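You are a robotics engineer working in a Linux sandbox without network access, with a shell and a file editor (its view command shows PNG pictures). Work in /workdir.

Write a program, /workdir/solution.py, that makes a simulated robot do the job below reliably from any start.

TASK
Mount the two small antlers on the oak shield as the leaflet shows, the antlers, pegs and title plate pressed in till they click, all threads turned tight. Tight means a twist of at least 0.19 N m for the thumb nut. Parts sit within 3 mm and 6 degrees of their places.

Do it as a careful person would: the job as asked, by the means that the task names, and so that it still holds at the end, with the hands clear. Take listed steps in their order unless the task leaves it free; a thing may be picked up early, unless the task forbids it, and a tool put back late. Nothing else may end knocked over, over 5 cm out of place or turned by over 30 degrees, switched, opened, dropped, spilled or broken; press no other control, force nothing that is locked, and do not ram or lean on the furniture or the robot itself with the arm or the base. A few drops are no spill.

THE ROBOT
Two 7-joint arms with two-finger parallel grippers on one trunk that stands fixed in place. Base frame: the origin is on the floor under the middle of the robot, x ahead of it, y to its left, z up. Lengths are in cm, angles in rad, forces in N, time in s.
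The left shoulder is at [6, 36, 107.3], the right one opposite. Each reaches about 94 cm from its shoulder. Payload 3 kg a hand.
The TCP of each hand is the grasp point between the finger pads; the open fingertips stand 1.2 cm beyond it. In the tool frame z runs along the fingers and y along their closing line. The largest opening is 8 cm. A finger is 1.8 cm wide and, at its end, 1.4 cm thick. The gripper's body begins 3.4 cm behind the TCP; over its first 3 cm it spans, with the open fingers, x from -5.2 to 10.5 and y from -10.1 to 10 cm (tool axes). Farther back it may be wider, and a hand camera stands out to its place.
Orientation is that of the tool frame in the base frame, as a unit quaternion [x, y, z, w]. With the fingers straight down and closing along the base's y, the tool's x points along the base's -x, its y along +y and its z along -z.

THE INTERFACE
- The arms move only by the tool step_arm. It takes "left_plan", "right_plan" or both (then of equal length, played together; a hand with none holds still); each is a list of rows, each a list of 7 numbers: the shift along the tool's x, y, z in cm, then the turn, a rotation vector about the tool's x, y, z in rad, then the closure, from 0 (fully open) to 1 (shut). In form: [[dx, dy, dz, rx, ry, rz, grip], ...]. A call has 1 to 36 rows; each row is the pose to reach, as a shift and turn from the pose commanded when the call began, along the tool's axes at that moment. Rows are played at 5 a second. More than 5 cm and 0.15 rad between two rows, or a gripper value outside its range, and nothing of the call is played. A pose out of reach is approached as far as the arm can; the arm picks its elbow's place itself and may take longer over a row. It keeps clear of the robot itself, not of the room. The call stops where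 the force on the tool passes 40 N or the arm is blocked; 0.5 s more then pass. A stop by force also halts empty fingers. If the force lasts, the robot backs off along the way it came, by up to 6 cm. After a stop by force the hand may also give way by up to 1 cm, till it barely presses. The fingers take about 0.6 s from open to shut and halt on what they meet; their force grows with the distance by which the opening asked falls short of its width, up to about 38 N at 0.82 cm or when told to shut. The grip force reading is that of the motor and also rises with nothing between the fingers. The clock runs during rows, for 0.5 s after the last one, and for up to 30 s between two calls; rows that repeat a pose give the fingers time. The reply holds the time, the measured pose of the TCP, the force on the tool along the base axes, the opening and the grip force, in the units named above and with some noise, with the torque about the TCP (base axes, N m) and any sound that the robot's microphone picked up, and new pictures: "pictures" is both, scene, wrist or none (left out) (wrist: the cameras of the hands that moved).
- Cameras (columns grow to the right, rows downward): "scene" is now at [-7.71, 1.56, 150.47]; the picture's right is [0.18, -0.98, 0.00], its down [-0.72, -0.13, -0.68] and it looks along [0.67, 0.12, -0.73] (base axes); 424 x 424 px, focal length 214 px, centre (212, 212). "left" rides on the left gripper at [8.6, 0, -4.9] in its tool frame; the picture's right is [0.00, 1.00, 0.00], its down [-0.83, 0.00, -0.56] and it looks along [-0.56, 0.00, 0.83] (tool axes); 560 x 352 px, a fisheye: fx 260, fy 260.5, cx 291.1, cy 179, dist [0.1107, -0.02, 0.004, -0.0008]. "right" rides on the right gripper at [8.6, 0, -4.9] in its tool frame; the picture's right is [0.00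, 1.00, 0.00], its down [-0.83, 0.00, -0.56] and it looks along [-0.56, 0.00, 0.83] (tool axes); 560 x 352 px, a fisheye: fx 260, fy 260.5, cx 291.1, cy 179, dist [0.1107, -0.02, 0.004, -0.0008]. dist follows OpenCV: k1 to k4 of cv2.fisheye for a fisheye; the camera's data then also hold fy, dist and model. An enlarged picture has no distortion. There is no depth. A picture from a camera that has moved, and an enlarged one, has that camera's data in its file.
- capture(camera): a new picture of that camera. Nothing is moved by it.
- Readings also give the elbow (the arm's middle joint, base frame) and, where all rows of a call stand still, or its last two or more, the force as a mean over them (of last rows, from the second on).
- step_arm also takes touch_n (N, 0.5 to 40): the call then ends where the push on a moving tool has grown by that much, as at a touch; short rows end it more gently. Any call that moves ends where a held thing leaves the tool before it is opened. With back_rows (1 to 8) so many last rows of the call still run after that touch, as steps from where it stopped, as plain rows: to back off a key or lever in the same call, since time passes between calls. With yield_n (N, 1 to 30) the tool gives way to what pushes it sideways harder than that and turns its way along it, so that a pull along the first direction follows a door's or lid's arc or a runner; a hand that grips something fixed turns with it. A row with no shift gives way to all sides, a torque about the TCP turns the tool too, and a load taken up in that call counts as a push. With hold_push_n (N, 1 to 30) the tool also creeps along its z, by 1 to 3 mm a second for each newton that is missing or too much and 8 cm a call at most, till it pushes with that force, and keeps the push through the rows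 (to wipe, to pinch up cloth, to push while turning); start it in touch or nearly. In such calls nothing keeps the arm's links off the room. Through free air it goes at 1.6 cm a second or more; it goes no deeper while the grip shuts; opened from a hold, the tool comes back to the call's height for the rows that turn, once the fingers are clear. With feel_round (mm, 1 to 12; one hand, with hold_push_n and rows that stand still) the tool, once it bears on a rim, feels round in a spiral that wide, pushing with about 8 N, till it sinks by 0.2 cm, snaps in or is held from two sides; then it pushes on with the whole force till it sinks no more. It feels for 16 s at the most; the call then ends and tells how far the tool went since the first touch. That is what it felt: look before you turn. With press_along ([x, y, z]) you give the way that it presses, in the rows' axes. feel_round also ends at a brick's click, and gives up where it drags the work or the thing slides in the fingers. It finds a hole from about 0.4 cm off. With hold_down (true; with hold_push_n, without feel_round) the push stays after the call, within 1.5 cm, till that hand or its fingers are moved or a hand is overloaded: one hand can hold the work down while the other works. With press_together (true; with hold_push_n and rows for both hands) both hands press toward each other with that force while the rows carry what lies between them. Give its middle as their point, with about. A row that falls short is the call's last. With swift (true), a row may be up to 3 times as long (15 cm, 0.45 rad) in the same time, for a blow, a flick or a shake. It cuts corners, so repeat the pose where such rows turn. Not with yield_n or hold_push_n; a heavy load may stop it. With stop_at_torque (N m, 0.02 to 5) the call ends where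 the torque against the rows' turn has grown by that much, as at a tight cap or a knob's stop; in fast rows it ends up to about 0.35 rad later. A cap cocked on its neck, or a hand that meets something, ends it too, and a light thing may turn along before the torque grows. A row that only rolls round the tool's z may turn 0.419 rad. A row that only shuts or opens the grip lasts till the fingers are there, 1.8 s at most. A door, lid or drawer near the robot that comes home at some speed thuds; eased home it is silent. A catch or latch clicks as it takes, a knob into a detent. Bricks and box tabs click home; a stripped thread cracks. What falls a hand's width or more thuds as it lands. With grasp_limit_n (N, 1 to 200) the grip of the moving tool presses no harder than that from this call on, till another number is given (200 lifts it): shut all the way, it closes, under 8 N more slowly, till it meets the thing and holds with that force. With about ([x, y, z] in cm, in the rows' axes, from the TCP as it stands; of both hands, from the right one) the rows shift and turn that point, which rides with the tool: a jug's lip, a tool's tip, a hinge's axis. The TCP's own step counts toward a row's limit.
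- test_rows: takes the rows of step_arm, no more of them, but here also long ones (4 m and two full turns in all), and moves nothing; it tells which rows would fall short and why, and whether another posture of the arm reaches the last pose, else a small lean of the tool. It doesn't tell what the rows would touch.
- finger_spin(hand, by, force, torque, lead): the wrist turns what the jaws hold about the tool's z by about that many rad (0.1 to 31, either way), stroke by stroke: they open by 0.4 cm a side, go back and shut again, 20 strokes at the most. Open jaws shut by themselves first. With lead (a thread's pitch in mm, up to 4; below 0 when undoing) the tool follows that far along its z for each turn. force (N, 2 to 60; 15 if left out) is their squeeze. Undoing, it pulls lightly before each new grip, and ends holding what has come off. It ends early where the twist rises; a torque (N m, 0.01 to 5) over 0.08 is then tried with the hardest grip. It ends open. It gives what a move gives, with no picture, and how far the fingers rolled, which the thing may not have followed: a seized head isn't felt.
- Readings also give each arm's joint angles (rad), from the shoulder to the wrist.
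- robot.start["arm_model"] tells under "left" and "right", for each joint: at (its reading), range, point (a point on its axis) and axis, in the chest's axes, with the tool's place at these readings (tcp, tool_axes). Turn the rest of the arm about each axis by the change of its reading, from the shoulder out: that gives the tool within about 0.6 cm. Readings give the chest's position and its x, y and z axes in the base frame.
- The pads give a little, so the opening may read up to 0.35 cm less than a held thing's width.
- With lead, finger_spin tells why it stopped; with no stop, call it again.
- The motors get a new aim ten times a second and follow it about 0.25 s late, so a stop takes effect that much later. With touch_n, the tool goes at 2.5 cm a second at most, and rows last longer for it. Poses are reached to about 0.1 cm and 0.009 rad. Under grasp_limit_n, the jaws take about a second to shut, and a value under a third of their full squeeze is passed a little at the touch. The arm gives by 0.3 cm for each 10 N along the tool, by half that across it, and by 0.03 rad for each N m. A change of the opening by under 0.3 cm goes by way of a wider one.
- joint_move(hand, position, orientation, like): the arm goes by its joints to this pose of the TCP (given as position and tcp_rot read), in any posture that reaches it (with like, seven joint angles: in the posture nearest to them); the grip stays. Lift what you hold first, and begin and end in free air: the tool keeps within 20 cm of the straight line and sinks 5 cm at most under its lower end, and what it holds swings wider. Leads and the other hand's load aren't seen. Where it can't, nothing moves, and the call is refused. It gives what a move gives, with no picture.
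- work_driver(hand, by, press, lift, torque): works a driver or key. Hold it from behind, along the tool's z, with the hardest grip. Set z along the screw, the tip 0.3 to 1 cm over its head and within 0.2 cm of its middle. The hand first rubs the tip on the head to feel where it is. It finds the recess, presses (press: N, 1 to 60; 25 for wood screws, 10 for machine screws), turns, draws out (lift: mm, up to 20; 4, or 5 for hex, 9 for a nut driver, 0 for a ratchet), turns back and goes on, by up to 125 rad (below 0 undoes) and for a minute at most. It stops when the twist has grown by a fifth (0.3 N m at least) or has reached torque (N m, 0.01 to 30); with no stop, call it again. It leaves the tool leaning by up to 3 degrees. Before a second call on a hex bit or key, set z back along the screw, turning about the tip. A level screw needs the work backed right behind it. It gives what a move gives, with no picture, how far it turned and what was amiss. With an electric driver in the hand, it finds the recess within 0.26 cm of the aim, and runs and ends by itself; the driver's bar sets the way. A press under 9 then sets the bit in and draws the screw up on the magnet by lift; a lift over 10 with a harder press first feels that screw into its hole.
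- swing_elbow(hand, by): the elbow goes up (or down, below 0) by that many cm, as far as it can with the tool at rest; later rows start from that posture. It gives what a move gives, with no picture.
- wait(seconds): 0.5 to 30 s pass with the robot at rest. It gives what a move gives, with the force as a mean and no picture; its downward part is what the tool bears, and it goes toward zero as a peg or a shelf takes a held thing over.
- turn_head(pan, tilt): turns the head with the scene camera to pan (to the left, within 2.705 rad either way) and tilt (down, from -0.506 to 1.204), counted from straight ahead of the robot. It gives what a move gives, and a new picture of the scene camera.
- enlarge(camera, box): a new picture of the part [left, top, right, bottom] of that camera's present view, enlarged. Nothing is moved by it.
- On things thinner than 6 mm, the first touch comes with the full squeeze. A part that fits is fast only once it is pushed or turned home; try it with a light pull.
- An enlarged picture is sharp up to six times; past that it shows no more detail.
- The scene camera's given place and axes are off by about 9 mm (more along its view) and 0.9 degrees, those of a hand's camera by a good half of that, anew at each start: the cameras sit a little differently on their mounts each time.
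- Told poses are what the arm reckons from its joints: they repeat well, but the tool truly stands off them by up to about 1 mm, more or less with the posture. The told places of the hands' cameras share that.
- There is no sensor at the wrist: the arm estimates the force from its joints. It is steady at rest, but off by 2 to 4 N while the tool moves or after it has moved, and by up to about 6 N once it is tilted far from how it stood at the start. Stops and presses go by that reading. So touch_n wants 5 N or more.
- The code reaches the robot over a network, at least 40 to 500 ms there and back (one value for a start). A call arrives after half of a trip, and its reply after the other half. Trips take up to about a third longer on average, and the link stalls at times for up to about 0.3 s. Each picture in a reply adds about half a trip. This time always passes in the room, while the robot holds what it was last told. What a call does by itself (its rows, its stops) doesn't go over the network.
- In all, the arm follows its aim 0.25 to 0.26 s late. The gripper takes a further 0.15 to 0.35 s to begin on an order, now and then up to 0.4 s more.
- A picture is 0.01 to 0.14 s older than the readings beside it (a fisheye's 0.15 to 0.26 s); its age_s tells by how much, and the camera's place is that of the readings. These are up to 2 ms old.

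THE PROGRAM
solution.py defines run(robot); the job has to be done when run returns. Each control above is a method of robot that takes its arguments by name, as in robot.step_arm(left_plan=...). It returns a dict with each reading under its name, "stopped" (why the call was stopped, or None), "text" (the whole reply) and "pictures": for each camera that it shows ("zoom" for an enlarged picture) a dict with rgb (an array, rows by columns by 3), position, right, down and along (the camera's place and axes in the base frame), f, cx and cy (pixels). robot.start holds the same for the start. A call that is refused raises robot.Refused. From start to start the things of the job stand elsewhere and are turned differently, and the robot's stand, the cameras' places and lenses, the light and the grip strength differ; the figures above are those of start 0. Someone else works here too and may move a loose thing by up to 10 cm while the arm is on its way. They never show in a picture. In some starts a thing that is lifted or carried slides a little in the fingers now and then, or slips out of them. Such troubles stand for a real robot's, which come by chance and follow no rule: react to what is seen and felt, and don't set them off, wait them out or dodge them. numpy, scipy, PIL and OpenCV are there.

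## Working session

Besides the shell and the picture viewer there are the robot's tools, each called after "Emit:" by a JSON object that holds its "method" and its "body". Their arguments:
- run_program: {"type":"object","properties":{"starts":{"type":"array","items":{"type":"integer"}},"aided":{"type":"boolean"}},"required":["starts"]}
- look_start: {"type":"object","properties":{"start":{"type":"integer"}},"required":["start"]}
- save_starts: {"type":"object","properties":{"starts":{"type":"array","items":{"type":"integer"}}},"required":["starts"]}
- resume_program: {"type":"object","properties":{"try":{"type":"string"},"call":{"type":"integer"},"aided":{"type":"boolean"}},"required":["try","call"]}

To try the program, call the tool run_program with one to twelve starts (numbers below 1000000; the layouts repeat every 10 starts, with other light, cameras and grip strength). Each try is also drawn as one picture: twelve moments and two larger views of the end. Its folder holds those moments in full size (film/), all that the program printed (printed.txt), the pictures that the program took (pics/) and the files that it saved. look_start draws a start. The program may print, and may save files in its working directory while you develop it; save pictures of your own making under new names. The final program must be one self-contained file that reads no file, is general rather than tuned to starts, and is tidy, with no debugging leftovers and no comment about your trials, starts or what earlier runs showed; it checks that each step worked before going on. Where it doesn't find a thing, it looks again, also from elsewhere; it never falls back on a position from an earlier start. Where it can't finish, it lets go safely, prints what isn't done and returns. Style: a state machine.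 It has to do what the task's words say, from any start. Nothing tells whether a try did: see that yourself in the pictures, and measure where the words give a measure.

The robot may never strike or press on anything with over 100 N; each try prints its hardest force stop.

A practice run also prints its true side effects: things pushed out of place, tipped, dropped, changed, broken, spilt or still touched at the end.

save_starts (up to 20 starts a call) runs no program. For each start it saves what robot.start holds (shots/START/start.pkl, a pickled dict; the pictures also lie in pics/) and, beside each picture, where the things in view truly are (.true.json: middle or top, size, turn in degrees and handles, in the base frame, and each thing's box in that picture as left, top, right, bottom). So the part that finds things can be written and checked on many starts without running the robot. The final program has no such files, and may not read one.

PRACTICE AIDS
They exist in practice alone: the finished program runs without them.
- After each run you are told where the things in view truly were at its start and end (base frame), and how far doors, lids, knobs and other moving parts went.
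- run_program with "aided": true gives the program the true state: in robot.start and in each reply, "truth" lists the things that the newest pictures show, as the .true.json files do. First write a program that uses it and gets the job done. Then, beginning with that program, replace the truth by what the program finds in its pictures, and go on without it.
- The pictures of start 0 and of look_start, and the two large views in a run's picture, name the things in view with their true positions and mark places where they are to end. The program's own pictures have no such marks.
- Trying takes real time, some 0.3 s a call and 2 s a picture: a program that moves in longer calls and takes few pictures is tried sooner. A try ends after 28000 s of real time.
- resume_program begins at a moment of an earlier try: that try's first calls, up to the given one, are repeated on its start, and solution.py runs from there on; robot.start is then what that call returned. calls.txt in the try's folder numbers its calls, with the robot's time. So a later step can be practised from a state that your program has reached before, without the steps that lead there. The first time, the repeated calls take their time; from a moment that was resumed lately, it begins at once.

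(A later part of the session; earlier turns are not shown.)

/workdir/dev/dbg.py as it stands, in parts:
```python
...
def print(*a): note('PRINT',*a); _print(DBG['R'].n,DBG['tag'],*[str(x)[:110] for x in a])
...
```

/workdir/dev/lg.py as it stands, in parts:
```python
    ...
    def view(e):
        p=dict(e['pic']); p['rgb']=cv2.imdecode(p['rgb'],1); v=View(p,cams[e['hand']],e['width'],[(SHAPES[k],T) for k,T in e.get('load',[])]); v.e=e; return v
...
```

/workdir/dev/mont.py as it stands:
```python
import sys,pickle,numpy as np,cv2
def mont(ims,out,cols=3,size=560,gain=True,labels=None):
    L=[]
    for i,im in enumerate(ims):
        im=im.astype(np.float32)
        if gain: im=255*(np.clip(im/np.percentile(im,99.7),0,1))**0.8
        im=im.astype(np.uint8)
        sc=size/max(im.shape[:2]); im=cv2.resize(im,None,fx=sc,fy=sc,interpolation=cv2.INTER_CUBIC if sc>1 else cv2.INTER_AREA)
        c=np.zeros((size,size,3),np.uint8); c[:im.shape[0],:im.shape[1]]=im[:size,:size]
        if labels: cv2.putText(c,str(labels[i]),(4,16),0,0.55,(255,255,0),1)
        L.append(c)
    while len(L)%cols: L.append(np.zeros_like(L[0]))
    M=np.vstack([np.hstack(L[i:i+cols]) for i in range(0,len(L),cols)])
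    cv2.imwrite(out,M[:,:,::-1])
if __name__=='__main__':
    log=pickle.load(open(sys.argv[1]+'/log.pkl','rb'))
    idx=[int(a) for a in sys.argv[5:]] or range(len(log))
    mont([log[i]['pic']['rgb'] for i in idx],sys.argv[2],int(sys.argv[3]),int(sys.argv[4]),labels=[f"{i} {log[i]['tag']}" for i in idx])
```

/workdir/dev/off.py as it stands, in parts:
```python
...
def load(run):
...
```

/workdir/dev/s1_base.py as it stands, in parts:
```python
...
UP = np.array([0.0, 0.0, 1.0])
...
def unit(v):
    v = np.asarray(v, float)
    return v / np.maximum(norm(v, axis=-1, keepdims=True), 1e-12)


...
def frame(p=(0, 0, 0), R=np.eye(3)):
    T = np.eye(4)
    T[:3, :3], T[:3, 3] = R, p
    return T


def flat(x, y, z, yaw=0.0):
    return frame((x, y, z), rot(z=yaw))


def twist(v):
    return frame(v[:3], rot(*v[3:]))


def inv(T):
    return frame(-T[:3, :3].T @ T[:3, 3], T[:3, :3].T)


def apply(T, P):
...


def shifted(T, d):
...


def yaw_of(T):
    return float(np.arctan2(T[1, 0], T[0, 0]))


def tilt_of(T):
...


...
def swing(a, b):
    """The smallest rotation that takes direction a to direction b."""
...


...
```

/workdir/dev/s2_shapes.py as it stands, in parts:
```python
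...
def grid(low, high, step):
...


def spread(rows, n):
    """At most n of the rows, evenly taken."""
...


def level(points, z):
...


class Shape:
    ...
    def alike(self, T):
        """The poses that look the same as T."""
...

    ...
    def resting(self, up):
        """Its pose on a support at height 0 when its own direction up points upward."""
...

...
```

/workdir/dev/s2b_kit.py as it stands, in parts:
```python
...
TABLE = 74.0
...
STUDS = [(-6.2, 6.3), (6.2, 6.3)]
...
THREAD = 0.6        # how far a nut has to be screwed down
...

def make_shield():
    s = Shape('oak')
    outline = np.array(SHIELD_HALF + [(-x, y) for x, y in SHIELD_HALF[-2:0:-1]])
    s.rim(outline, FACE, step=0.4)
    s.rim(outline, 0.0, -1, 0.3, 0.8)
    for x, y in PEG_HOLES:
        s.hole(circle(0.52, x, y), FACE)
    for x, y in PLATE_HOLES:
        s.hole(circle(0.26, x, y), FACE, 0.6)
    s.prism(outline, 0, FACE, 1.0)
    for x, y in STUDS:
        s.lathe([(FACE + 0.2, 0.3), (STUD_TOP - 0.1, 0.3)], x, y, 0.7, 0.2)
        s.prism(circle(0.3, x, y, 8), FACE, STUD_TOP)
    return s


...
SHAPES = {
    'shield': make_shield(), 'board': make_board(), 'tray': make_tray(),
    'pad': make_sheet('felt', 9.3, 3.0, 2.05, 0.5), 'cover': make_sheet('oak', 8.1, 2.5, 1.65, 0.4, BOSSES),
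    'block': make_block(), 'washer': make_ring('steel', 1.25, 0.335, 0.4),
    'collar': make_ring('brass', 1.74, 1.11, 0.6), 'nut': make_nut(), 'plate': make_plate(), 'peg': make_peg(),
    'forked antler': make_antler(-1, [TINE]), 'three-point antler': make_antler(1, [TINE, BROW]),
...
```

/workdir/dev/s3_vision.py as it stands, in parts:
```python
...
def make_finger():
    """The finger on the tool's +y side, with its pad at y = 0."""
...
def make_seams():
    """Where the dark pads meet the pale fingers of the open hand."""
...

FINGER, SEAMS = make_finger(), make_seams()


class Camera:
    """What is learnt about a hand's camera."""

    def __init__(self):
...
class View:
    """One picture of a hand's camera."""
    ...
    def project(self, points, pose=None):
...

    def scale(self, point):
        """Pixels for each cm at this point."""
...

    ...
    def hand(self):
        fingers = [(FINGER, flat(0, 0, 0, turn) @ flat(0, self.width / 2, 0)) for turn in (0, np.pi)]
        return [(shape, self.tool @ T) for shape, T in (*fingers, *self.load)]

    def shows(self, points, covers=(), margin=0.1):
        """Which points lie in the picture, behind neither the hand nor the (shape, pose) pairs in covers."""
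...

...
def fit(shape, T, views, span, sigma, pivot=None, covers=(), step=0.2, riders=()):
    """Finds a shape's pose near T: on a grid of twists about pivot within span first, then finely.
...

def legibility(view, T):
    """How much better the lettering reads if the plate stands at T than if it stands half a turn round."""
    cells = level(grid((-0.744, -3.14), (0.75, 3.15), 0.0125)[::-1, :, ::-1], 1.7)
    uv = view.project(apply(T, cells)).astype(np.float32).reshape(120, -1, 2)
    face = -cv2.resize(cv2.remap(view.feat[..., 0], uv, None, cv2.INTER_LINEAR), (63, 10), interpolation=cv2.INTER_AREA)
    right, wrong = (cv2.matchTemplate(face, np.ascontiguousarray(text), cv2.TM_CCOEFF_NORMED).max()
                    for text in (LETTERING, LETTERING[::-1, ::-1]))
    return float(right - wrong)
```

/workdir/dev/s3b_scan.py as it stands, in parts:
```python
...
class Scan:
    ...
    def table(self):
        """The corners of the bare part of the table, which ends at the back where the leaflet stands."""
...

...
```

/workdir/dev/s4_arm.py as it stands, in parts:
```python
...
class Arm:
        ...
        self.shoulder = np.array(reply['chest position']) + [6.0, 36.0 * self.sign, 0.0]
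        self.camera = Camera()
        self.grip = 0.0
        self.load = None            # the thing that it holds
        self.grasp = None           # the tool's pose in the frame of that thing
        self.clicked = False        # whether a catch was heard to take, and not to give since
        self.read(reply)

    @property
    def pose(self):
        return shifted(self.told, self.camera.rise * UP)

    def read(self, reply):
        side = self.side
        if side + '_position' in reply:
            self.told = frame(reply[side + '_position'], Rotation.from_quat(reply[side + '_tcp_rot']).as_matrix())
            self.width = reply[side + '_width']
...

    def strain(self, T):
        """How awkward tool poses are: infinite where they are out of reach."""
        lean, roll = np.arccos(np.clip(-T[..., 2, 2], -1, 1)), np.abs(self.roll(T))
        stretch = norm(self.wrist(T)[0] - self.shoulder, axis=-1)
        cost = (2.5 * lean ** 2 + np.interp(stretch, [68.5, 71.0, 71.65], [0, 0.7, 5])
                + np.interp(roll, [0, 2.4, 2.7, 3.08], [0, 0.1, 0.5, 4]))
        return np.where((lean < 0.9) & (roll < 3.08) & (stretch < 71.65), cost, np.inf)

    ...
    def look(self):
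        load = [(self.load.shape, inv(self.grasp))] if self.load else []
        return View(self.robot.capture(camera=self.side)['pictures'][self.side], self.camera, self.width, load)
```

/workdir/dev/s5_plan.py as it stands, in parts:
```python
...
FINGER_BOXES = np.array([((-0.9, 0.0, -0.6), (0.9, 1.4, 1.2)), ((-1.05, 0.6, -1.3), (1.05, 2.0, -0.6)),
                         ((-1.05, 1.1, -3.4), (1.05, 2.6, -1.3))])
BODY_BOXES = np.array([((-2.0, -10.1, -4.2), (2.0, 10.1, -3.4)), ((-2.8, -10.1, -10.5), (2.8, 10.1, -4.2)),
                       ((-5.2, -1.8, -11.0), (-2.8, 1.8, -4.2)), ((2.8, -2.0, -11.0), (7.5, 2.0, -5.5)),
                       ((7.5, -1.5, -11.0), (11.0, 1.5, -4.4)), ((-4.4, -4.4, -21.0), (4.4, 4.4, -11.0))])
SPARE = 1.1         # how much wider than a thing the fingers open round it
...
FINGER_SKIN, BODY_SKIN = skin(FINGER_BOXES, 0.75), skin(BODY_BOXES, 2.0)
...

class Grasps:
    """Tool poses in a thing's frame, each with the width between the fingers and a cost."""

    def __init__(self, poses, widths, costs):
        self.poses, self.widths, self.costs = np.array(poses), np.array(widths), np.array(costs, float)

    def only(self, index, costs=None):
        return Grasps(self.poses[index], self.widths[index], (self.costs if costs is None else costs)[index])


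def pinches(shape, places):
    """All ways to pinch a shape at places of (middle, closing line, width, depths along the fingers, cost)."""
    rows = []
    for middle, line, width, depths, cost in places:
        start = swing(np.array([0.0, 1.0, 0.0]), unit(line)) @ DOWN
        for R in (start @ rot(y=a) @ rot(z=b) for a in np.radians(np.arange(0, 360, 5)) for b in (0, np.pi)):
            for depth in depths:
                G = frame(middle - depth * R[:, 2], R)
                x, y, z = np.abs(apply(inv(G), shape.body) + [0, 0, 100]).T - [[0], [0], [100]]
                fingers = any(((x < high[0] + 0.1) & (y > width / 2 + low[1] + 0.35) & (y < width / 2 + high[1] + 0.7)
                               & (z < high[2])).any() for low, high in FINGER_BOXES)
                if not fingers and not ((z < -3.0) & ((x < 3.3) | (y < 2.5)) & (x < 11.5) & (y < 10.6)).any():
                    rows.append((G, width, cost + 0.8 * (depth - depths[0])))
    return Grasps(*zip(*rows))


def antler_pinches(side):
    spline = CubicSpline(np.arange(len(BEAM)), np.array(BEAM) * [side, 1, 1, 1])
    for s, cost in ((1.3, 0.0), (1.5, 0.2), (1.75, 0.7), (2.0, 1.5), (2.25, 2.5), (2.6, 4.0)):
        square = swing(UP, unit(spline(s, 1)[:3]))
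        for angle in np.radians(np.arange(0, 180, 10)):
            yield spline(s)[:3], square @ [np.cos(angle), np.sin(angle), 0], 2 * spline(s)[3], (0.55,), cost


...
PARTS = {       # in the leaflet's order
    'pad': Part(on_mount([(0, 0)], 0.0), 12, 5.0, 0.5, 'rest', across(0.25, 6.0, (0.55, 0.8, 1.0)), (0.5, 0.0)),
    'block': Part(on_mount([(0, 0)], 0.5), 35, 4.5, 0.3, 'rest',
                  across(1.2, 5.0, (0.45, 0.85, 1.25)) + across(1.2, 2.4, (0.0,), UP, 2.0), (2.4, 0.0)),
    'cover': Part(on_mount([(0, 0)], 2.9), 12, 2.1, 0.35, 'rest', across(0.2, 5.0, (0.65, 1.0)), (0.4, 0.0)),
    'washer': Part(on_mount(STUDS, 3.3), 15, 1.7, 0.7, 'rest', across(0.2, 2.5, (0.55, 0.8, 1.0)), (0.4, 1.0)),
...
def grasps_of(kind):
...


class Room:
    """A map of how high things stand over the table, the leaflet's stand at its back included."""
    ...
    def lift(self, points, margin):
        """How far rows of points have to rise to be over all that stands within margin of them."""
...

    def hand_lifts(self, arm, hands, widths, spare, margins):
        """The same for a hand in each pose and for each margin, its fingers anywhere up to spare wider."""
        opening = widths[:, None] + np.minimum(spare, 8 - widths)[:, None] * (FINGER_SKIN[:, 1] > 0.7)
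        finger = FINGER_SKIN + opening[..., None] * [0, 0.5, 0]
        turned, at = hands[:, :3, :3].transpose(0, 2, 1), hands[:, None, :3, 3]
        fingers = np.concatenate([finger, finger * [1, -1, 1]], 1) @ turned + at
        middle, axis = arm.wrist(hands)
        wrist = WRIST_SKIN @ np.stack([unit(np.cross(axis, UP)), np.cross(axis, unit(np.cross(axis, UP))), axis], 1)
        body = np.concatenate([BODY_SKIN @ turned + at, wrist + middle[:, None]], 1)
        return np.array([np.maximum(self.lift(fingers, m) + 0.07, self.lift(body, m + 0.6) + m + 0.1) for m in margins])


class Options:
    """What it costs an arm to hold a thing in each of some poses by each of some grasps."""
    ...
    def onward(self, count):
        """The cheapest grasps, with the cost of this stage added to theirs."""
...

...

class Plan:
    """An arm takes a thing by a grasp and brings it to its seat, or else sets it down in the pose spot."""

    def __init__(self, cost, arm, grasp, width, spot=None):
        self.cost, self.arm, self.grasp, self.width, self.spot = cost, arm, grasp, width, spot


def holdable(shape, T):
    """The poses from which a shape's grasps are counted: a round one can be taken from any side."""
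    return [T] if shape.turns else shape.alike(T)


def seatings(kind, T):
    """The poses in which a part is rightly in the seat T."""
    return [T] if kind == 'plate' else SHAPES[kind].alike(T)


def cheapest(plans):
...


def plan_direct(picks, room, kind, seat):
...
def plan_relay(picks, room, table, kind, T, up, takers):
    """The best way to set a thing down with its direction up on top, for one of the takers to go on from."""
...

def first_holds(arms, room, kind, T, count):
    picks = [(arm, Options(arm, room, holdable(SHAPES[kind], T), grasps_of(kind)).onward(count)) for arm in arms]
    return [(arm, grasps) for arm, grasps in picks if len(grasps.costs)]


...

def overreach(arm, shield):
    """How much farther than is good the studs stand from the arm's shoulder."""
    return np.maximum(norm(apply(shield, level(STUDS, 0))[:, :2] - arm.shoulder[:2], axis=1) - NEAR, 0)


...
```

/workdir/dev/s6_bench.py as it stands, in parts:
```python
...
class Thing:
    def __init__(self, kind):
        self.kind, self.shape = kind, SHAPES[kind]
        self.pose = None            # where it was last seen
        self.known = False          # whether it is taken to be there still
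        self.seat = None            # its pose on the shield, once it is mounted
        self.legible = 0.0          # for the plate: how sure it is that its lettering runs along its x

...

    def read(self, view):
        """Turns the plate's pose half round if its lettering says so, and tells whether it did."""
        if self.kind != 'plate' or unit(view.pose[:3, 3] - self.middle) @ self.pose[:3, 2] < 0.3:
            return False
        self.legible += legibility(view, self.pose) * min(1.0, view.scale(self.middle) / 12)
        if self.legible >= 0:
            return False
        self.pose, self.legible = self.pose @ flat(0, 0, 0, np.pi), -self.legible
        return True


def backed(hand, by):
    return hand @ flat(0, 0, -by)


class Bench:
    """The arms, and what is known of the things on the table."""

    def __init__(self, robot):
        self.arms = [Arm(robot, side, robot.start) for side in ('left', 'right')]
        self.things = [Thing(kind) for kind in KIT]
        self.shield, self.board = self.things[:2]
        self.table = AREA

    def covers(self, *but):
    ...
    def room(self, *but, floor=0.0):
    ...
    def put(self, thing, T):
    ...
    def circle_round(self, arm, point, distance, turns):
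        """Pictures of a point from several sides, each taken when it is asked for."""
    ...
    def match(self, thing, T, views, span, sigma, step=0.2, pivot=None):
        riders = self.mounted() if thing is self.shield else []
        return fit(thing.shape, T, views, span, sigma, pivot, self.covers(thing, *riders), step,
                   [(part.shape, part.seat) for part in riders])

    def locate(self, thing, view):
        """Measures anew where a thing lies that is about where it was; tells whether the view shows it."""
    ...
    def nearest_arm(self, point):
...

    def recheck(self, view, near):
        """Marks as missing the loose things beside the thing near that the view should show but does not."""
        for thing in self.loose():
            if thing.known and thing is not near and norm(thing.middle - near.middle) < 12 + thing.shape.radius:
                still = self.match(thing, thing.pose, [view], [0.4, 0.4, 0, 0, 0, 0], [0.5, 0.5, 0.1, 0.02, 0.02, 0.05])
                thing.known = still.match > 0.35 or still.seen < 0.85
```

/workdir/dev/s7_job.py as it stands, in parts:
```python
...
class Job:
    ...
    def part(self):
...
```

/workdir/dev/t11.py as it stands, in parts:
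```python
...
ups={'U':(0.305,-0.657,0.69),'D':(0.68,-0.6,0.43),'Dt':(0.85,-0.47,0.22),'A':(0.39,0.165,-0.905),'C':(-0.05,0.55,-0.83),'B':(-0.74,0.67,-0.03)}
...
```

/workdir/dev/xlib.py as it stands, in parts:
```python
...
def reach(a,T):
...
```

View /workdir/pics/a.png

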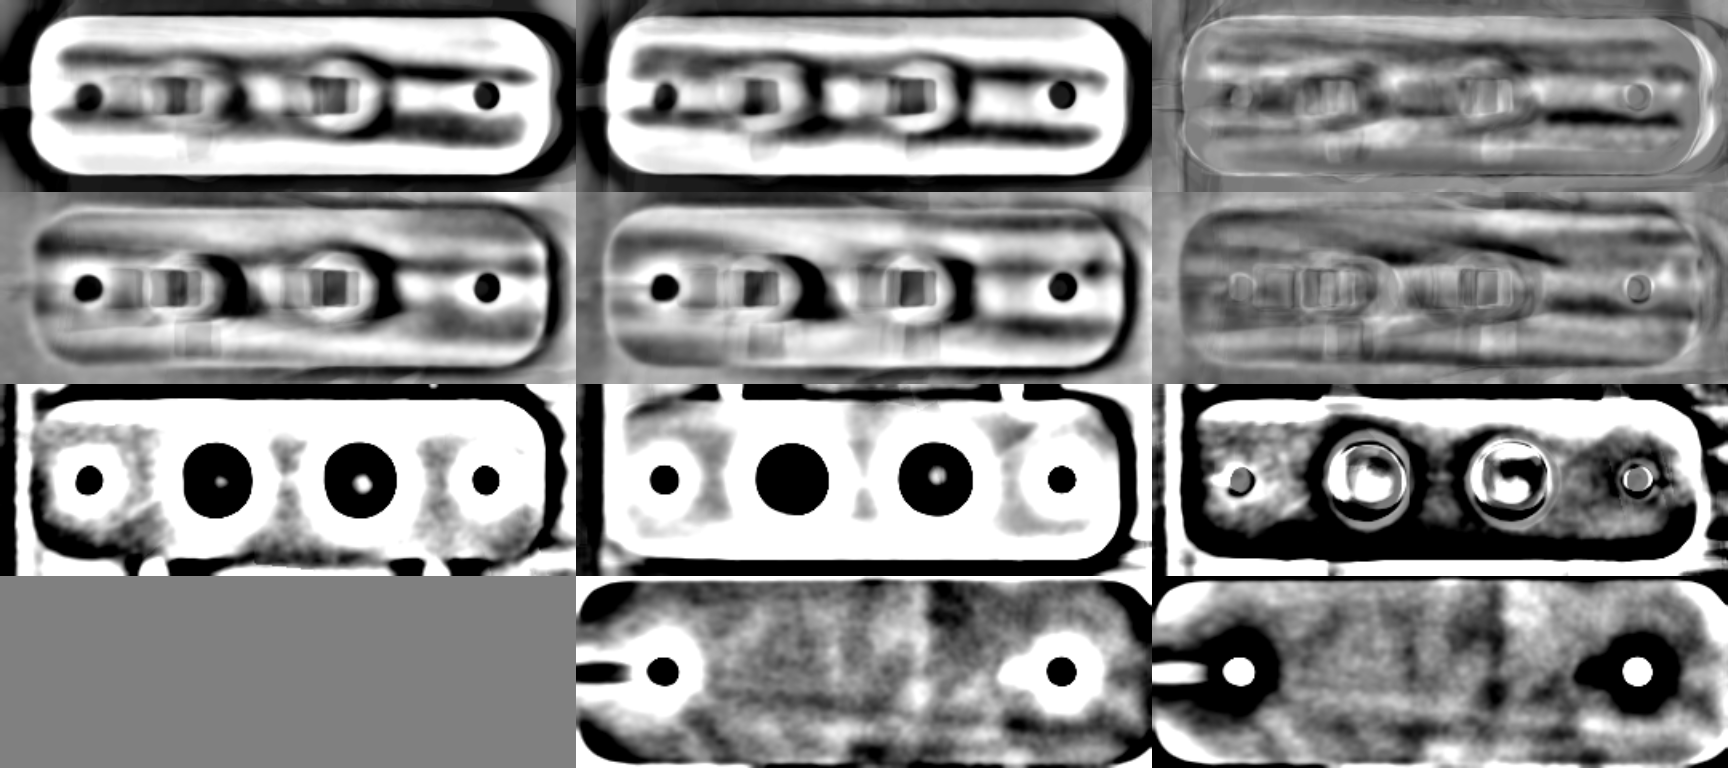

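```bash
cd /workdir/runs/024_start23; ls . pics; python3 -c "
import cv2,numpy as np
I=[cv2.imread(f'b{k}.png') for k in range(4)]; print(I[0].shape)
I=[np.clip(i*(170/np.percentile(i,70)),0,255).astype(np.uint8) for i in I]
cv2.imwrite('/workdir/pics/a.png',np.vstack([np.hstack(I[:2]),np.hstack(I[2:])]))"; cat pics/*zoom*.json | head -30
```

```text
.:
b0.png
b1.png
b2.png
b3.png
calls.txt
film
film.png
pics
printed.txt
solution.py

pics:
000_left.json
000_left.png
000_right.json
000_right.png
000_scene.json
000_scene.png
002_zoom.json
002_zoom.png
006_zoom.json
006_zoom.png
011_zoom.json
011_zoom.png
015_zoom.json
015_zoom.png
(560, 560, 3)
{"position": [65.76, 61.02, 93.74], "right": [-0.0045, 1.0, -0.0015], "down": [0.8295, 0.0045, 0.5586], "along": [0.5586, 0.0013, -0.8295], "f": 563.7, "cx": 280.0, "cy": 279.8, "age_s": 0.206}{"position": [85.86, 60.97, 96.26], "right": [0.0047, -1.0, 0.0007], "down": [-0.9417, -0.0042, 0.3366], "along": [-0.3366, -0.0022, -0.9417], "f": 563.7, "cx": 280.0, "cy": 279.8, "age_s": 0.208}{"position": [78.2, 54.52, 96.55], "right": [-1.0, 0.0059, 0.0068], "down": [0.0077, 0.9562, 0.2925], "along": [-0.0047, 0.2925, -0.9562], "f": 563.7, "cx": 280.0, "cy": 279.8, "age_s": 0.221}{"position": [78.2, 67.52, 96.63], "right": [1.0, 0.0073, -0.0031], "down": [0.0079, -0.9578, 0.2874], "along": [-0.0009, -0.2875, -0.9578], "f": 563.7, "cx": 280.0, "cy": 279.8, "age_s": 0.207}
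```

View /workdir/pics/a.png

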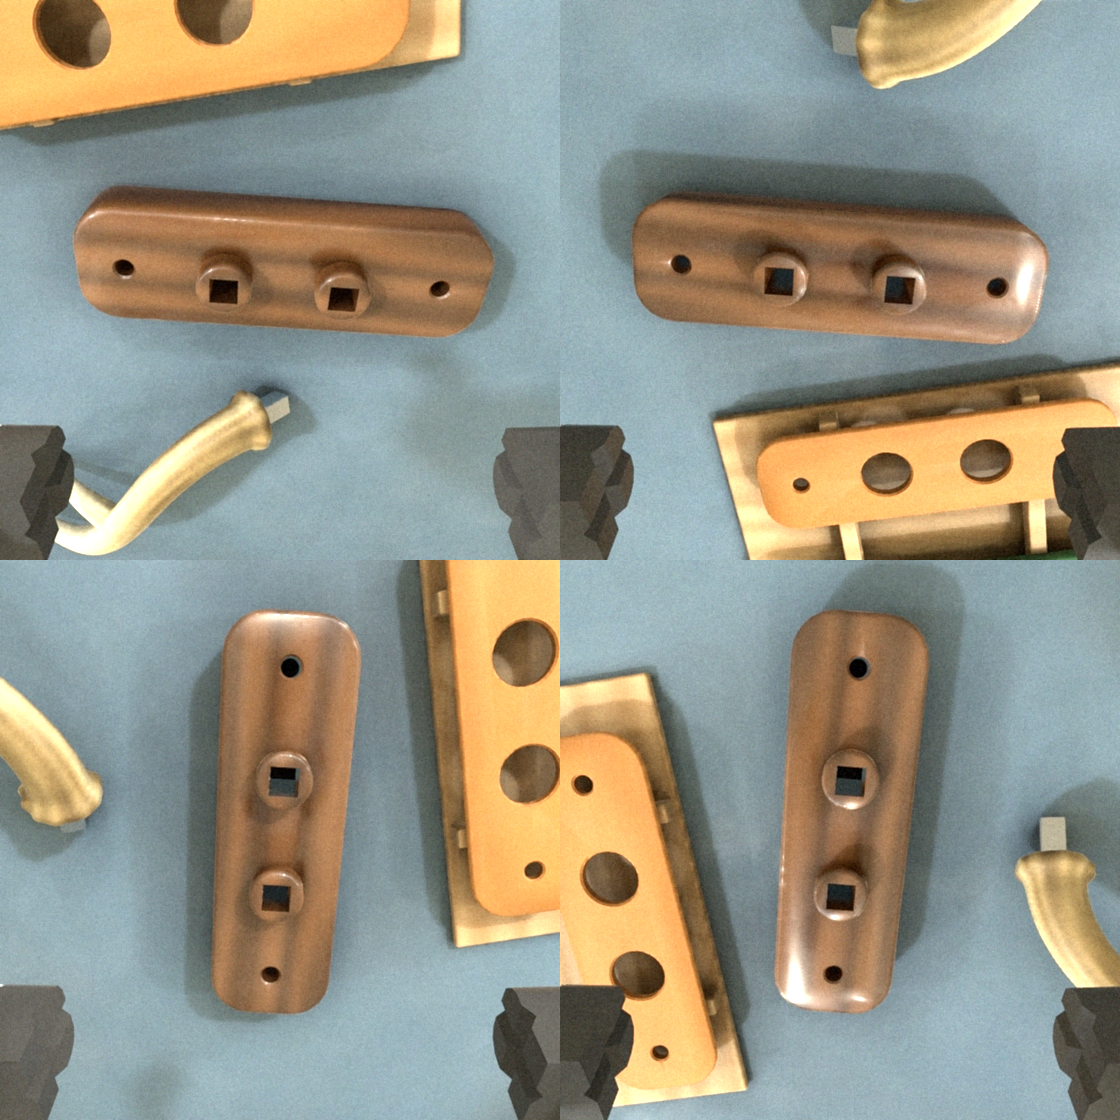

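```bash
cd /workdir/dev; cat > t16.py <<'E'
from off import *
D=pickle.load(open('/tmp/figs.pkl','rb'))['block']
x=np.arange(360)*.05-8.975; y=(np.arange(120)*.05-2.975)[::-1]
def prof(d,ch,flip):
    im=d['im'].astype(np.float32); sh=d['shown']
    if flip: im,sh=im[::-1,::-1],sh[::-1,::-1]
    cols=((x>X0)&(x<5.65))|((x>6.75)&(x<X1)); rows=np.abs(y)<YM
    g=(im@np.array(ch,np.float32))[rows][:,cols]
    if sh[rows][:,cols].mean()<.99: return None
    p=np.log(np.maximum(g.mean(1).reshape(-1,4).mean(1),1))[::-1]; t=np.linspace(-1,1,len(p))
    p=p-np.polyval(np.polyfit(t,p,DEG),t); return p/np.hypot(norm(p),0.03)
for X0,X1,YM,DEG,ch in [(4.2,7.3,1.8,2,[1,0,-1]),(4.2,7.3,1.8,2,[1,0,0]),(4.2,7.3,1.8,2,[1,-.5,-.5]),(3.8,7.5,2.0,3,[1,0,-1]),(4.2,7.3,1.8,2,[1,0,-.8])]:
    R=[(d,prof(d,ch,0),prof(d,ch,1)) for d in D if d['eye'][2]>10]; R=[r for r in R if r[1] is not None and r[2] is not None]
    def train(R):
        Z=np.array([a-b for d,a,b in R if d['scale']>7]); m=Z.mean(0); C=np.cov(Z.T); w=np.linalg.solve(C+np.eye(len(m))*np.trace(C)/len(m)*.5,m); return w/(w@m),m
    ev=[]
    for d,a,b in R:
        w,m=train([r for r in R if r[0]['run'][-1]!=d['run'][-1]]); ev.append((d['scale'],w@(a-b),d['run'],d['n']))
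    print(X0,X1,YM,DEG,ch)
    for lo,hi in((0,7),(7,10),(10,14),(14,50)):
        e=np.array([v[1] for v in ev if lo<=v[0]<hi]); print('  ',lo,hi,len(e),'mean %.2f sd %.2f min %.2f'%(e.mean(),e.std(),e.min()))
    w,m=train(R); print('   w',w.round(2)); print('   +',np.mean([r[1] for r in R if r[0]['scale']>9],0).round(2)); print('   -',np.mean([r[2] for r in R if r[0]['scale']>9],0).round(2))
E
python3 t16.py
```

```text
4.2 7.3 1.8 2 [1, 0, -1]
   0 7 85 mean 0.74 sd 0.55 min -0.84
   7 10 30 mean 1.07 sd 0.21 min 0.69
   10 14 12 mean 0.92 sd 0.36 min 0.26
   14 50 26 mean 0.92 sd 0.34 min 0.25
   w [ 0.59 -0.57  0.18  1.   -0.54 -1.45 -0.29  0.13  0.16  0.33  0.03  0.38  0.19 -0.02  0.69 -0.03 -0.9   0.11]
   + [ 0.29  0.02 -0.18 -0.25 -0.25 -0.16  0.04  0.28  0.37  0.32  0.08 -0.25 -0.38 -0.19  0.08  0.16  0.08 -0.06]
   - [ 0.17 -0.07 -0.27 -0.25 -0.01  0.2   0.25  0.27  0.24  0.12 -0.12 -0.4  -0.4  -0.13  0.08  0.2   0.17 -0.05]
4.2 7.3 1.8 2 [1, 0, 0]
   0 7 85 mean 0.65 sd 0.56 min -0.93
   7 10 30 mean 1.21 sd 0.28 min 0.79
   10 14 12 mean 0.86 sd 0.58 min -0.13
   14 50 26 mean 0.73 sd 0.39 min -0.08
   w [ 0.55 -0.47  0.09  0.61  0.2  -1.23 -1.    0.36 -0.12  0.23  0.58  0.04  0.29 -0.01  0.58  0.15 -0.89  0.02]
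   + [ 0.29 -0.02 -0.22 -0.24 -0.13 -0.05  0.08  0.23  0.24  0.2   0.02 -0.28 -0.28 -0.06  0.12  0.17  0.06 -0.12]
   - [ 0.16 -0.09 -0.29 -0.25  0.01  0.25  0.31  0.27  0.19  0.05 -0.15 -0.39 -0.36 -0.11  0.09  0.19  0.16 -0.04]
4.2 7.3 1.8 2 [1, -0.5, -0.5]
   0 7 85 mean 0.76 sd 0.53 min -0.93
   7 10 30 mean 1.06 sd 0.20 min 0.72
   10 14 12 mean 0.94 sd 0.34 min 0.26
   14 50 26 mean 0.92 sd 0.31 min 0.27
   w [ 0.54 -0.5   0.09  0.94 -0.34 -1.49 -0.33  0.13  0.24  0.45 -0.    0.27  0.05 -0.04  0.83 -0.09 -1.    0.23]
   + [ 0.29  0.02 -0.18 -0.25 -0.25 -0.16  0.05  0.28  0.37  0.32  0.08 -0.26 -0.38 -0.19  0.09  0.16  0.08 -0.06]
   - [ 0.16 -0.07 -0.27 -0.25 -0.01  0.2   0.26  0.28  0.24  0.11 -0.12 -0.4  -0.4  -0.13  0.08  0.2   0.17 -0.05]
3.8 7.5 2.0 3 [1, 0, -1]
   0 7 83 mean 0.38 sd 0.67 min -2.28
   7 10 28 mean 1.05 sd 0.17 min 0.82
   10 14 12 mean 0.98 sd 0.41 min 0.09
   14 50 26 mean 0.90 sd 0.35 min 0.10
   w [-0.35  0.51 -0.25  0.24  0.95 -0.54 -1.11 -0.31  0.11  0.34  0.48 -0.07 -0.15  0.05  0.29  0.86  0.07 -1.26 -1.14  1.26]
   + [ 0.12  0.12 -0.06 -0.19 -0.22 -0.17 -0.06  0.09  0.3   0.37  0.29  0.03 -0.31 -0.39 -0.2   0.05  0.14  0.1   0.02 -0.02]
   - [ 0.14  0.06 -0.11 -0.26 -0.24 -0.01  0.18  0.21  0.23  0.22  0.1  -0.12 -0.39 -0.35 -0.11  0.1   0.23  0.24  0.07 -0.21]
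4.2 7.3 1.8 2 [1, 0, -0.8]
   0 7 85 mean 0.65 sd 0.57 min -0.92
   7 10 30 mean 1.15 sd 0.23 min 0.80
   10 14 12 mean 0.91 sd 0.14 min 0.60
   14 50 26 mean 0.88 sd 0.23 min 0.41
   w [ 0.54 -0.5   0.4   0.79 -0.55 -1.34 -0.56  0.36  0.11  0.21  0.03 -0.06  0.48  0.39  0.71  0.06 -1.15  0.08]
   + [ 0.31  0.   -0.21 -0.27 -0.23 -0.13  0.05  0.28  0.37  0.32  0.07 -0.29 -0.38 -0.17  0.09  0.17  0.08 -0.07]
   - [ 0.17 -0.08 -0.29 -0.26 -0.01  0.21  0.28  0.29  0.24  0.11 -0.13 -0.41 -0.4  -0.14  0.08  0.2   0.17 -0.04]
```

```bash
cd /workdir/dev; cp -r /workdir/dev /workdir/dev_bak1; python3 - <<'E'
def sub(p,*pairs):
    s=open(p).read()
    for a,b in pairs:
        assert s.count(a)==1,(p,a,s.count(a))
        s=s.replace(a,b)
    open(p,'w').write(s)
open('/workdir/dev/ed.py','w').write('''def sub(p,*pairs):
    s=open(p).read()
    for a,b in pairs:
        assert s.count(a)==1,(p,a,s.count(a))
        s=s.replace(a,b)
    open(p,'w').write(s)
def cut(p,a,b,new):
    s=open(p).read(); i=s.index(a); j=s.index(b,i) if b else len(s)
    open(p,'w').write(s[:i]+new+s[j:])
''')
from ed import *
sub('s1_base.py',('''def yaw_of(T):''','''def backed(hand, by):
    return hand @ flat(0, 0, -by)


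def yaw_of(T):'''))
sub('s2b_kit.py',('''

def make_shield():''','''
GRAIN = np.array([      # how the walnut's streaks at the block's +x end differ from those at its -x end, every 2 mm
    0.54, -0.5, 0.4, 0.79, -0.55, -1.34, -0.56, 0.36, 0.11, 0.21, 0.03, -0.06, 0.48, 0.39, 0.71, 0.06, -1.15, 0.08])


def make_shield():'''))
sub('s3_vision.py',('''FINGER, SEAMS = make_finger(), make_seams()
''','''FINGER, SEAMS = make_finger(), make_seams()


def fingers(tool, width):
    return [(FINGER, tool @ flat(0, 0, 0, turn) @ flat(0, width / 2, 0)) for turn in (0, np.pi)]
'''),('''        fingers = [(FINGER, flat(0, 0, 0, turn) @ flat(0, self.width / 2, 0)) for turn in (0, np.pi)]
        return [(shape, self.tool @ T) for shape, T in (*fingers, *self.load)]
''','''        return fingers(self.tool, self.width) + [(shape, self.tool @ T) for shape, T in self.load]
'''),('''def legibility(view, T):''','''def read_lettering(view, T):'''),
('''    return float(right - wrong)
''','''    return 3.0 * float(right - wrong) * min(1.0, view.scale(T[:3, 3]) / 12)


def read_grain(view, T):
    """How much better the streaks at its ends agree if the block stands at T than if it stands half a turn round."""
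    cells = grid((-1.775, 4.2), (1.8, 7.3), 0.05)[..., ::-1]
    cells = level(cells[np.abs(cells[..., 0] - STUDS[1][0]) > 0.57], 2.4)
    scores, t = [], np.arange(len(GRAIN))
    for points in (apply(T, cells), apply(T, cells * [-1, -1, 1])):
        if not view.shows(spread(points, 40)).all():
            return 0.0
        rgb = cv2.remap(view.rgb, view.project(points).astype(np.float32)[:, None], None, cv2.INTER_LINEAR)
        profile = np.log(np.maximum((rgb @ [1, 0, -0.8]).reshape(len(t), -1).mean(1), 1))
        profile -= np.polyval(np.polyfit(t, profile, 2), t)
        scores.append(GRAIN @ profile / np.hypot(norm(profile), 0.03))
    return (scores[0] - scores[1]) * np.clip((view.scale(T[:3, 3]) - 6.5) / 3, 0, 1)


READERS = {'plate': read_lettering, 'block': read_grain}    # the antlers catch in the block only one way round
'''))
sub('s4_arm.py',('''    def strain(self, T):
        """How awkward tool poses are: infinite where they are out of reach."""
        lean, roll = np.arccos(np.clip(-T[..., 2, 2], -1, 1)), np.abs(self.roll(T))
''','''    def strain(self, T, most=0.95):
        """How awkward tool poses are: infinite where they are out of reach or lean by more than most."""
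        lean = np.arccos(np.clip(-T[..., 2, 2], -1, 1))
        roll = np.abs(self.roll(T)) + 0.7 * np.maximum(lean - 0.8, 0)
'''),("(lean < 0.9) &","(lean < most) &"),
('''        return View(self.robot.capture(camera=self.side)['pictures'][self.side], self.camera, self.width, load)''',
'''        reply = self.read(self.robot.capture(camera=self.side))
        return View(reply['pictures'][self.side], self.camera, self.width, load)'''))
cut('s6_bench.py',"        self.legible = 0.0 ","    @property","        self.legible = 0.0          # how many good views say that it is not half a turn round from its pose\n\n")
cut('s6_bench.py',"    def read(self, view):","class Bench:",'''    def read(self, view):
        """Turns its pose half round if its face says so, and tells whether it did."""
        if self.kind not in READERS or unit(view.pose[:3, 3] - self.middle) @ self.pose[:3, 2] < 0.5:
            return False
        self.legible += READERS[self.kind](view, self.pose)
        if self.legible >= 0:
            return False
        self.pose, self.legible = self.pose @ flat(0, 0, 0, np.pi), -self.legible
        return True


''')
sub('s6_bench.py',('''        return fit(thing.shape, T, views, span, sigma, pivot, self.covers(thing, *riders), step,
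                   [(part.shape, part.seat) for part in riders])
''','''        covers = self.covers(thing, *riders)
        covers += [finger for arm in self.arms if arm.load is thing for finger in fingers(arm.pose, arm.width)]
        return fit(thing.shape, T, views, span, sigma, pivot, covers, step, [(part.shape, part.seat) for part in riders])
'''),('''    def recheck(self''','''    def study(self, thing):
        """Looks at a part from several sides till it is clear which way round it lies, if that matters and shows."""
        if thing.kind in READERS and tilt_of(thing.pose) < 1.0:
            views = self.circle_round(self.nearest_arm(thing.middle), thing.middle, 19.0, (0.0, 1.4, -1.4, 2.5, -2.5))
            while thing.legible < 3.0 and (view := next(views, None)):
                if self.locate(thing, view):
                    thing.read(view)

    def recheck(self'''))
E
grep -n "legibility" *.py | head; python3 - <<'E'
import pickle,glob
for r in sorted(glob.glob('/workdir/runs/01[78]*/snap.pkl')):
    S=pickle.load(open(r,'rb')); print(r[-20:],[round(t[4],2) for n in (min(S),max(S)) for t in S[n]['things'] if t[0]=='plate'])
E
grep -h "heard" /workdir/runs/0[12]*/trace.txt | grep -o "heard: [a-z ,]*" | sort | uniq -c
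```

```text
t9.py:7:        if f.seen>.99 and f.match>.8: r.append((round(float(v.scale(T[:3,3]))),round(legibility(v,f.pose),2)))
017_start20/snap.pkl [np.float64(1.1), np.float64(2.0)]
018_start21/snap.pkl [np.float64(1.1), np.float64(1.1)]
018_start22/snap.pkl [np.float64(0.97), np.float64(0.97)]
018_start23/snap.pkl [np.float64(0.63), np.float64(0.63)]
018_start24/snap.pkl [np.float64(1.28), np.float64(1.28)]
018_start25/snap.pkl [np.float64(0.77), np.float64(0.77)]
018_start26/snap.pkl [np.float64(1.28), np.float64(1.28)]
      2 heard: pop
      4 heard: snap
      3 heard: snap 
      1 heard: thud 
```

```bash
cd /workdir/dev; python3 - <<'E'
from ed import *
sub('s5_plan.py',
('''class Grasps:
''','''def finger_skin(widths, spare):
    """Points on both fingers for each of the widths, the fingers being anywhere up to spare wider."""
    opening = widths[:, None] + np.minimum(spare, 8 - widths)[:, None] * (FINGER_SKIN[:, 1] > 0.7)
    finger = FINGER_SKIN + opening[..., None] * [0, 0.5, 0]
    return np.concatenate([finger, finger * [1, -1, 1]], 1)


def hands_clear(first, second):
    """Whether two hands, each a grasp and its width, can both come, open and go without touching each other."""
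    def distance(points, boxes):
        return norm(np.maximum(np.maximum(boxes[:, :1] - points, points - boxes[:, 1:]), 0), axis=2).min()

    for back, ((A, a), (B, b)) in product((0.0, 1.5, 3.5, 6.0), ((first, second), (second, first))):
        T = inv(A) @ backed(B, back)
        tips, body = apply(T, finger_skin(np.array([b]), SPARE)[0]), apply(T, BODY_SKIN)
        folded = np.c_[tips[:, 0], np.abs(tips[:, 1]) - a / 2, tips[:, 2]]
        if (distance(folded, FINGER_BOXES + [[0, 0, 0], [0, SPARE / 2, 0]]) < 0.35
                or distance(tips, BODY_BOXES) < 1.0 or distance(body, BODY_BOXES) < 2.5):
            return False
    return True


class Grasps:
'''),
('''        opening = widths[:, None] + np.minimum(spare, 8 - widths)[:, None] * (FINGER_SKIN[:, 1] > 0.7)
        finger = FINGER_SKIN + opening[..., None] * [0, 0.5, 0]
        turned, at = hands[:, :3, :3].transpose(0, 2, 1), hands[:, None, :3, 3]
        fingers = np.concatenate([finger, finger * [1, -1, 1]], 1) @ turned + at
''','''        turned, at = hands[:, :3, :3].transpose(0, 2, 1), hands[:, None, :3, 3]
        tips = finger_skin(widths, spare) @ turned + at
'''),("np.maximum(self.lift(fingers, m) + 0.07","np.maximum(self.lift(tips, m) + 0.07"),
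("""                fingers = any(((x <""","""                blocked = any(((x <"""),("if not fingers and not ((z","if not blocked and not ((z"),
('''    for s, cost in ((1.3, 0.0), (1.5, 0.2), (1.75, 0.7), (2.0, 1.5), (2.25, 2.5), (2.6, 4.0)):
''','''    for s, cost in ((1.3, 0.0), (1.5, 0.2), (1.75, 0.6), (2.0, 1.3), (2.4, 2.5), (3.0, 4.0), (3.6, 4.5), (4.8, 6.0)):
'''),("2 * spline(s)[3], (0.55,), cost","2 * spline(s)[3], (-0.15, 0.2, 0.55), cost"),
("for angle in np.radians(np.arange(0, 180, 10)):\n            yield spline","for angle in np.radians(np.arange(0, 180, 10 if s < 2.2 else 20)):\n            yield spline"))
cut('s5_plan.py',"class Plan:","def holdable",'''class Plan:
    """An arm takes a thing by a grasp and brings it to its seat, or else to the pose spot.

    There it sets it down, or holds it out for the other arm, which goes on by the plan then.
    """

    def __init__(self, cost, arm, grasp, width, spot=None, then=None):
        self.cost, self.arm, self.grasp, self.width, self.spot, self.then = cost, arm, grasp, width, spot, then


''')
sub('s5_plan.py',("""    return [T] if kind == 'plate' else SHAPES[kind].alike(T)""","""    return [T] if kind in READERS else SHAPES[kind].alike(T)"""))
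cut('s5_plan.py',"def first_holds","def overreach",'''def meeting(room, table, shape, givers, takers):
    """The cost of the best pose over the table in which two hands, each an arm, grasp and width, hold a thing."""
    (giver, first, _), (taker, second, _) = givers, takers
    middle = (first[:3, 3] + second[:3, 3]) / 2
    level_ = frame(R=swing(unit(first[:3, 2] - second[:3, 2]), np.array([0.0, taker.sign, 0.0]))) @ flat(*-middle)
    turns = np.array([twist([0, 0, 0, dip, 0, yaw]) @ twist([0, 0, 0, 0, roll, 0]) @ level_ for dip in (0, 0.3, -0.3)
                      for yaw in (0, 0.4, -0.4) for roll in np.arange(24) * np.pi / 12])
    places = np.array([flat(table[0, 0] + x, y, TABLE + 8) for x in (10, 15) for y in (-8, 0, 8)])
    poses = (places[:, None] @ turns).reshape(-1, 4, 4)
    costs = giver.strain(poses @ first, 1.7) + taker.strain(poses @ second, 1.7)
    best = np.argsort(costs)[:40]
    poses, costs = poses[best], costs[best]
    lifts = [room.lift(np.array([apply(T, shape.body) for T in poses]), 2.0)]
    lifts += [room.hand_lifts(arm, poses @ backed(grasp, back), np.full(len(poses), width), 3.0, (1.6,))[0]
              for arm, grasp, width in (givers, takers) for back in (0.0, 12.0)]
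    lifts = np.max(lifts, 0) + 1.8
    k = np.argmin(costs + 0.25 * lifts)
    return costs[k] + 0.25 * lifts[k], shifted(poses[k], lifts[k] * UP)


def pairings(shape, holds, onward):
    """Pairs of grasps by which two hands can hold a shape at once, the best first: their cost, and each with its width."""
    turns = np.array([np.eye(4)] if shape.turns else shape.alike(np.eye(4))[::2])
    seconds = (turns[:, None] @ onward.poses).reshape(-1, 4, 4)
    index = np.tile(np.arange(len(onward.costs)), len(turns))
    facing = holds.poses[:, :3, 2] @ seconds[:, :3, 2].T
    costs = holds.costs[:, None] + onward.costs[index] + np.interp(facing, [-0.6, -0.2, 0.2, 0.5], [0, 0.5, 4, 99])
    order = np.argsort(costs, None)
    for i, k in zip(*np.unravel_index(np.r_[order[:500], spread(order[500:len(order) // 2], 3000)], costs.shape)):
        pair = (holds.poses[i], holds.widths[i]), (seconds[k], onward.widths[index[k]])
        if hands_clear(*pair):
            yield costs[i, k], *pair


def plan_handover(picks, room, table, kind, taker, onward):
    """The best way for the other hand to pick a thing up and hand it to the taker, in one of the grasps onward."""
    plans = []
    for giver, holds in (pick for pick in picks if pick[0] is not taker):
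        for cost, first, second in islice(pairings(SHAPES[kind], holds, onward), 12):
            more, spot = meeting(room, table, SHAPES[kind], (giver, *first), (taker, *second))
            plans.append(Plan(cost + 0.3 * more, giver, *first, spot, Plan(0.0, taker, *second)))
    return cheapest(plans)


def first_holds(arms, room, kind, T, count):
    picks = [(arm, Options(arm, room, holdable(SHAPES[kind], T), grasps_of(kind)).onward(count)) for arm in arms]
    return [(arm, grasps) for arm, grasps in picks if len(grasps.costs)]


def nearest_up(shape, T):
    """The direction that points up when a thing that stands at T is laid on the table with the least turning."""
    if shape.turns or len(shape.ups) == 1:
        return max(shape.ups, key=lambda up: unit(up) @ T[2, :3])
    up = min(shape.ups, key=lambda up: abs(np.arccos(unit(up)[2]) - tilt_of(T)))
    return np.r_[norm(up[:2]) * unit(T[2, :2]), up[2]]


def plan_part(arms, room, table, kind, T, seat):
    """How to bring the part at T to its seat, or a step nearer to it; None if no arm can."""
    shape, picks = SHAPES[kind], first_holds(arms, room, kind, T, 1500)
    direct = plan_direct(picks, room, kind, seat)
    if direct and direct.cost < 5.0 or not picks:
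        return direct
    takers = [(arm, Options(arm, room, seatings(kind, seat), grasps_of(kind), 0.7, PARTS[kind].drop).onward(60))
              for arm in arms]
    takers = sorted((pair for pair in takers if len(pair[1].costs)), key=lambda pair: pair[1].costs[0])[:1]
    firsts = [(arm, grasps.only(slice(80))) for arm, grasps in picks]
    relay = plan_relay(firsts, room, table, kind, T, shape.ups[0], takers)
    if direct and not (relay and relay.cost + 1.5 < direct.cost):
        return direct
    if relay or not takers:
        return relay
    (taker, onward), giver = takers[0], arms[1 - arms.index(takers[0][0])]
    return (plan_handover(picks, room, table, kind, taker, onward)
            or plan_presenting(firsts, room, table, kind, T, giver, onward))


def plan_presenting(picks, room, table, kind, T, giver, onward):
    """The best way to set a thing down, lying as it does, where the giver can pick it up for handing over."""
    shape, grasps = SHAPES[kind], grasps_of(kind)
    up = nearest_up(shape, T)
    rest = flat(*(giver.shoulder[:2] + [55, 0]), TABLE) @ shape.resting(up)
    holds = Options(giver, Room([], np.inf), holdable(shape, rest), grasps).onward(600)
    pairs = list(islice(pairings(shape, holds, onward), 60))
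    if not pairs:
        return None
    holds = Grasps(*zip(*((*first, cost) for cost, first, _ in pairs)))
    return plan_relay(picks, room, table, kind, T, up, [(giver, holds)])


''')
E
cat > t17.py <<'E'
from off import *
import time
st=pickle.load(open('/workdir/shots/3/start.pkl','rb'))
class R: start=st
S=pickle.load(open('/workdir/runs/018_start23/snap.pkl','rb')); s=S[min(S)]
def setup(kind):
    b=Bench(R); b.table=s['table']
    for th,(k,p,kn,se,le) in zip(b.things,s['things']): th.pose,th.known=p,kn
    for k,part in PARTS.items():
        if k==kind: break
        for th,seat in zip([t for t in b.things if t.kind==k],part.seats): th.seat=shifted(seat,-THREAD*UP) if k=='nut' else seat
    b.put(b.shield,b.shield.pose); return b
for kind in sys.argv[1].split(','):
    kind=[k for k in PARTS if k.startswith(kind)][0]; sh=SHAPES[kind]; t=time.time(); G=grasps_of(kind); print(kind,len(G.costs),round(time.time()-t,1))
    b=setup(kind); th=[t for t in b.things if t.kind==kind][0]; seat=b.shield.pose@PARTS[kind].seats[0]
    for u in sh.ups:
        for xy in ((82,52),(76,-18)):
            T=flat(*xy,74,float(sys.argv[2]))@sh.resting(u); T=shifted(T,(np.r_[xy,0]-apply(T,sh.middle))*[1,1,0]); out=[]
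            for step in range(4):
                t=time.time(); p=plan_part(b.arms,b.room(th),b.table,kind,T,seat)
                if not p: out.append(f'NONE {time.time()-t:.0f}s'); break
                le=lambda T:int(np.degrees(np.arccos(-T[2,2])))
                out.append(f"{p.arm.side[0]} {'hand' if p.then else 'seat' if p.spot is None else 'relay'} c{p.cost:.1f} lean{le(T@p.grasp)} G{p.grasp[:3,3].round(1)} {time.time()-t:.0f}s")
                if p.then: out.append(f"at {(p.spot@p.grasp)[:3,3].round()} leans {le(p.spot@p.grasp)} {le(p.spot@p.then.grasp)} G{p.then.grasp[:3,3].round(1)}")
                if p.spot is None or p.then: break
                T=p.spot
            print('  ',np.round(u,1),xy,' | '.join(out),flush=True)
E
python3 t17.py for,thr 1.0
```

```text
forked antler 9510 2.0
   [-0.3 -0.7  0.7] (82, 52) l seat c3.2 lean27 G[-1.   0.9  3.9] 0s
   [-0.3 -0.7  0.7] (76, -18) l seat c9.7 lean37 G[-7.1  7.7  6.5] 1s
   [-0.7 -0.6  0.4] (82, 52) l seat c6.7 lean23 G[-3.9  3.8  5.3] 1s
   [-0.7 -0.6  0.4] (76, -18) l seat c8.1 lean28 G[-6.8  7.7  6.3] 1s
   [-0.4  0.2 -0.9] (82, 52) l relay c11.0 lean16 G[-0.5  0.7  1.8] 1s | r hand c10.9 lean21 G[-7.2  8.   6. ] 1s | at [68. -2. 91.] leans 92 58 G[-0.5  0.6  2.4]
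   [-0.4  0.2 -0.9] (76, -18) r hand c11.0 lean13 G[-7.1  7.7  5.9] 1s | at [65. -9. 85.] leans 85 85 G[-0.5  0.6  2.4]
   [ 0.   0.6 -0.8] (82, 52) l relay c12.3 lean10 G[-0.5  0.9  2.2] 1s | r hand c11.7 lean34 G[-7.1  8.2  6.1] 1s | at [70. -2. 92.] leans 63 63 G[-0.5  0.6  2.4]
   [ 0.   0.6 -0.8] (76, -18) r hand c10.2 lean34 G[-7.1  8.2  6.1] 1s | at [70. -2. 92.] leans 63 63 G[-0.5  0.6  2.4]
   [ 0.7  0.7 -0. ] (82, 52) NONE 1s
   [ 0.7  0.7 -0. ] (76, -18) NONE 1s
three-point antler 8036 2.0
   [ 0.3 -0.7  0.7] (82, 52) l seat c2.3 lean27 G[0.7 0.6 3.5] 0s
   [ 0.3 -0.7  0.7] (76, -18) r relay c2.9 lean11 G[0.4 0.7 2.5] 1s | l seat c2.1 lean24 G[0.7 0.6 3.5] 0s
   [ 0.7 -0.6  0.4] (82, 52) l seat c6.2 lean19 G[2.8 2.5 4.9] 1s
   [ 0.7 -0.6  0.4] (76, -18) r relay c3.2 lean16 G[0.4 0.7 2.5] 1s | l seat c2.1 lean24 G[0.7 0.6 3.5] 0s
   [ 0.4  0.2 -0.9] (82, 52) l relay c10.4 lean16 G[0.5 0.7 1.8] 1s | r hand c10.9 lean21 G[7.  7.8 6.3] 1s | at [66. -9. 93.] leans 88 55 G[0.4 0.5 3.1]
   [ 0.4  0.2 -0.9] (76, -18) r hand c10.5 lean20 G[7.1 7.7 6.2] 1s | at [73. -2. 91.] leans 68 68 G[0.4 0.5 3.1]
   [-0.   0.6 -0.8] (82, 52) l relay c12.1 lean8 G[0.6 1.1 2.6] 1s | r hand c11.5 lean34 G[7.1 8.2 6.1] 1s | at [66. -1. 95.] leans 64 64 G[0.4 0.5 3.1]
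   [-0.   0.6 -0.8] (76, -18) r relay c11.8 lean8 G[0.6 1.1 2.6] 1s | r hand c11.3 lean34 G[7.1 8.2 6.1] 1s | at [66. -1. 95.] leans 64 64 G[0.4 0.5 3.1]
   [-0.7  0.7 -0. ] (82, 52) NONE 1s
   [-0.7  0.7 -0. ] (76, -18) NONE 1s
```

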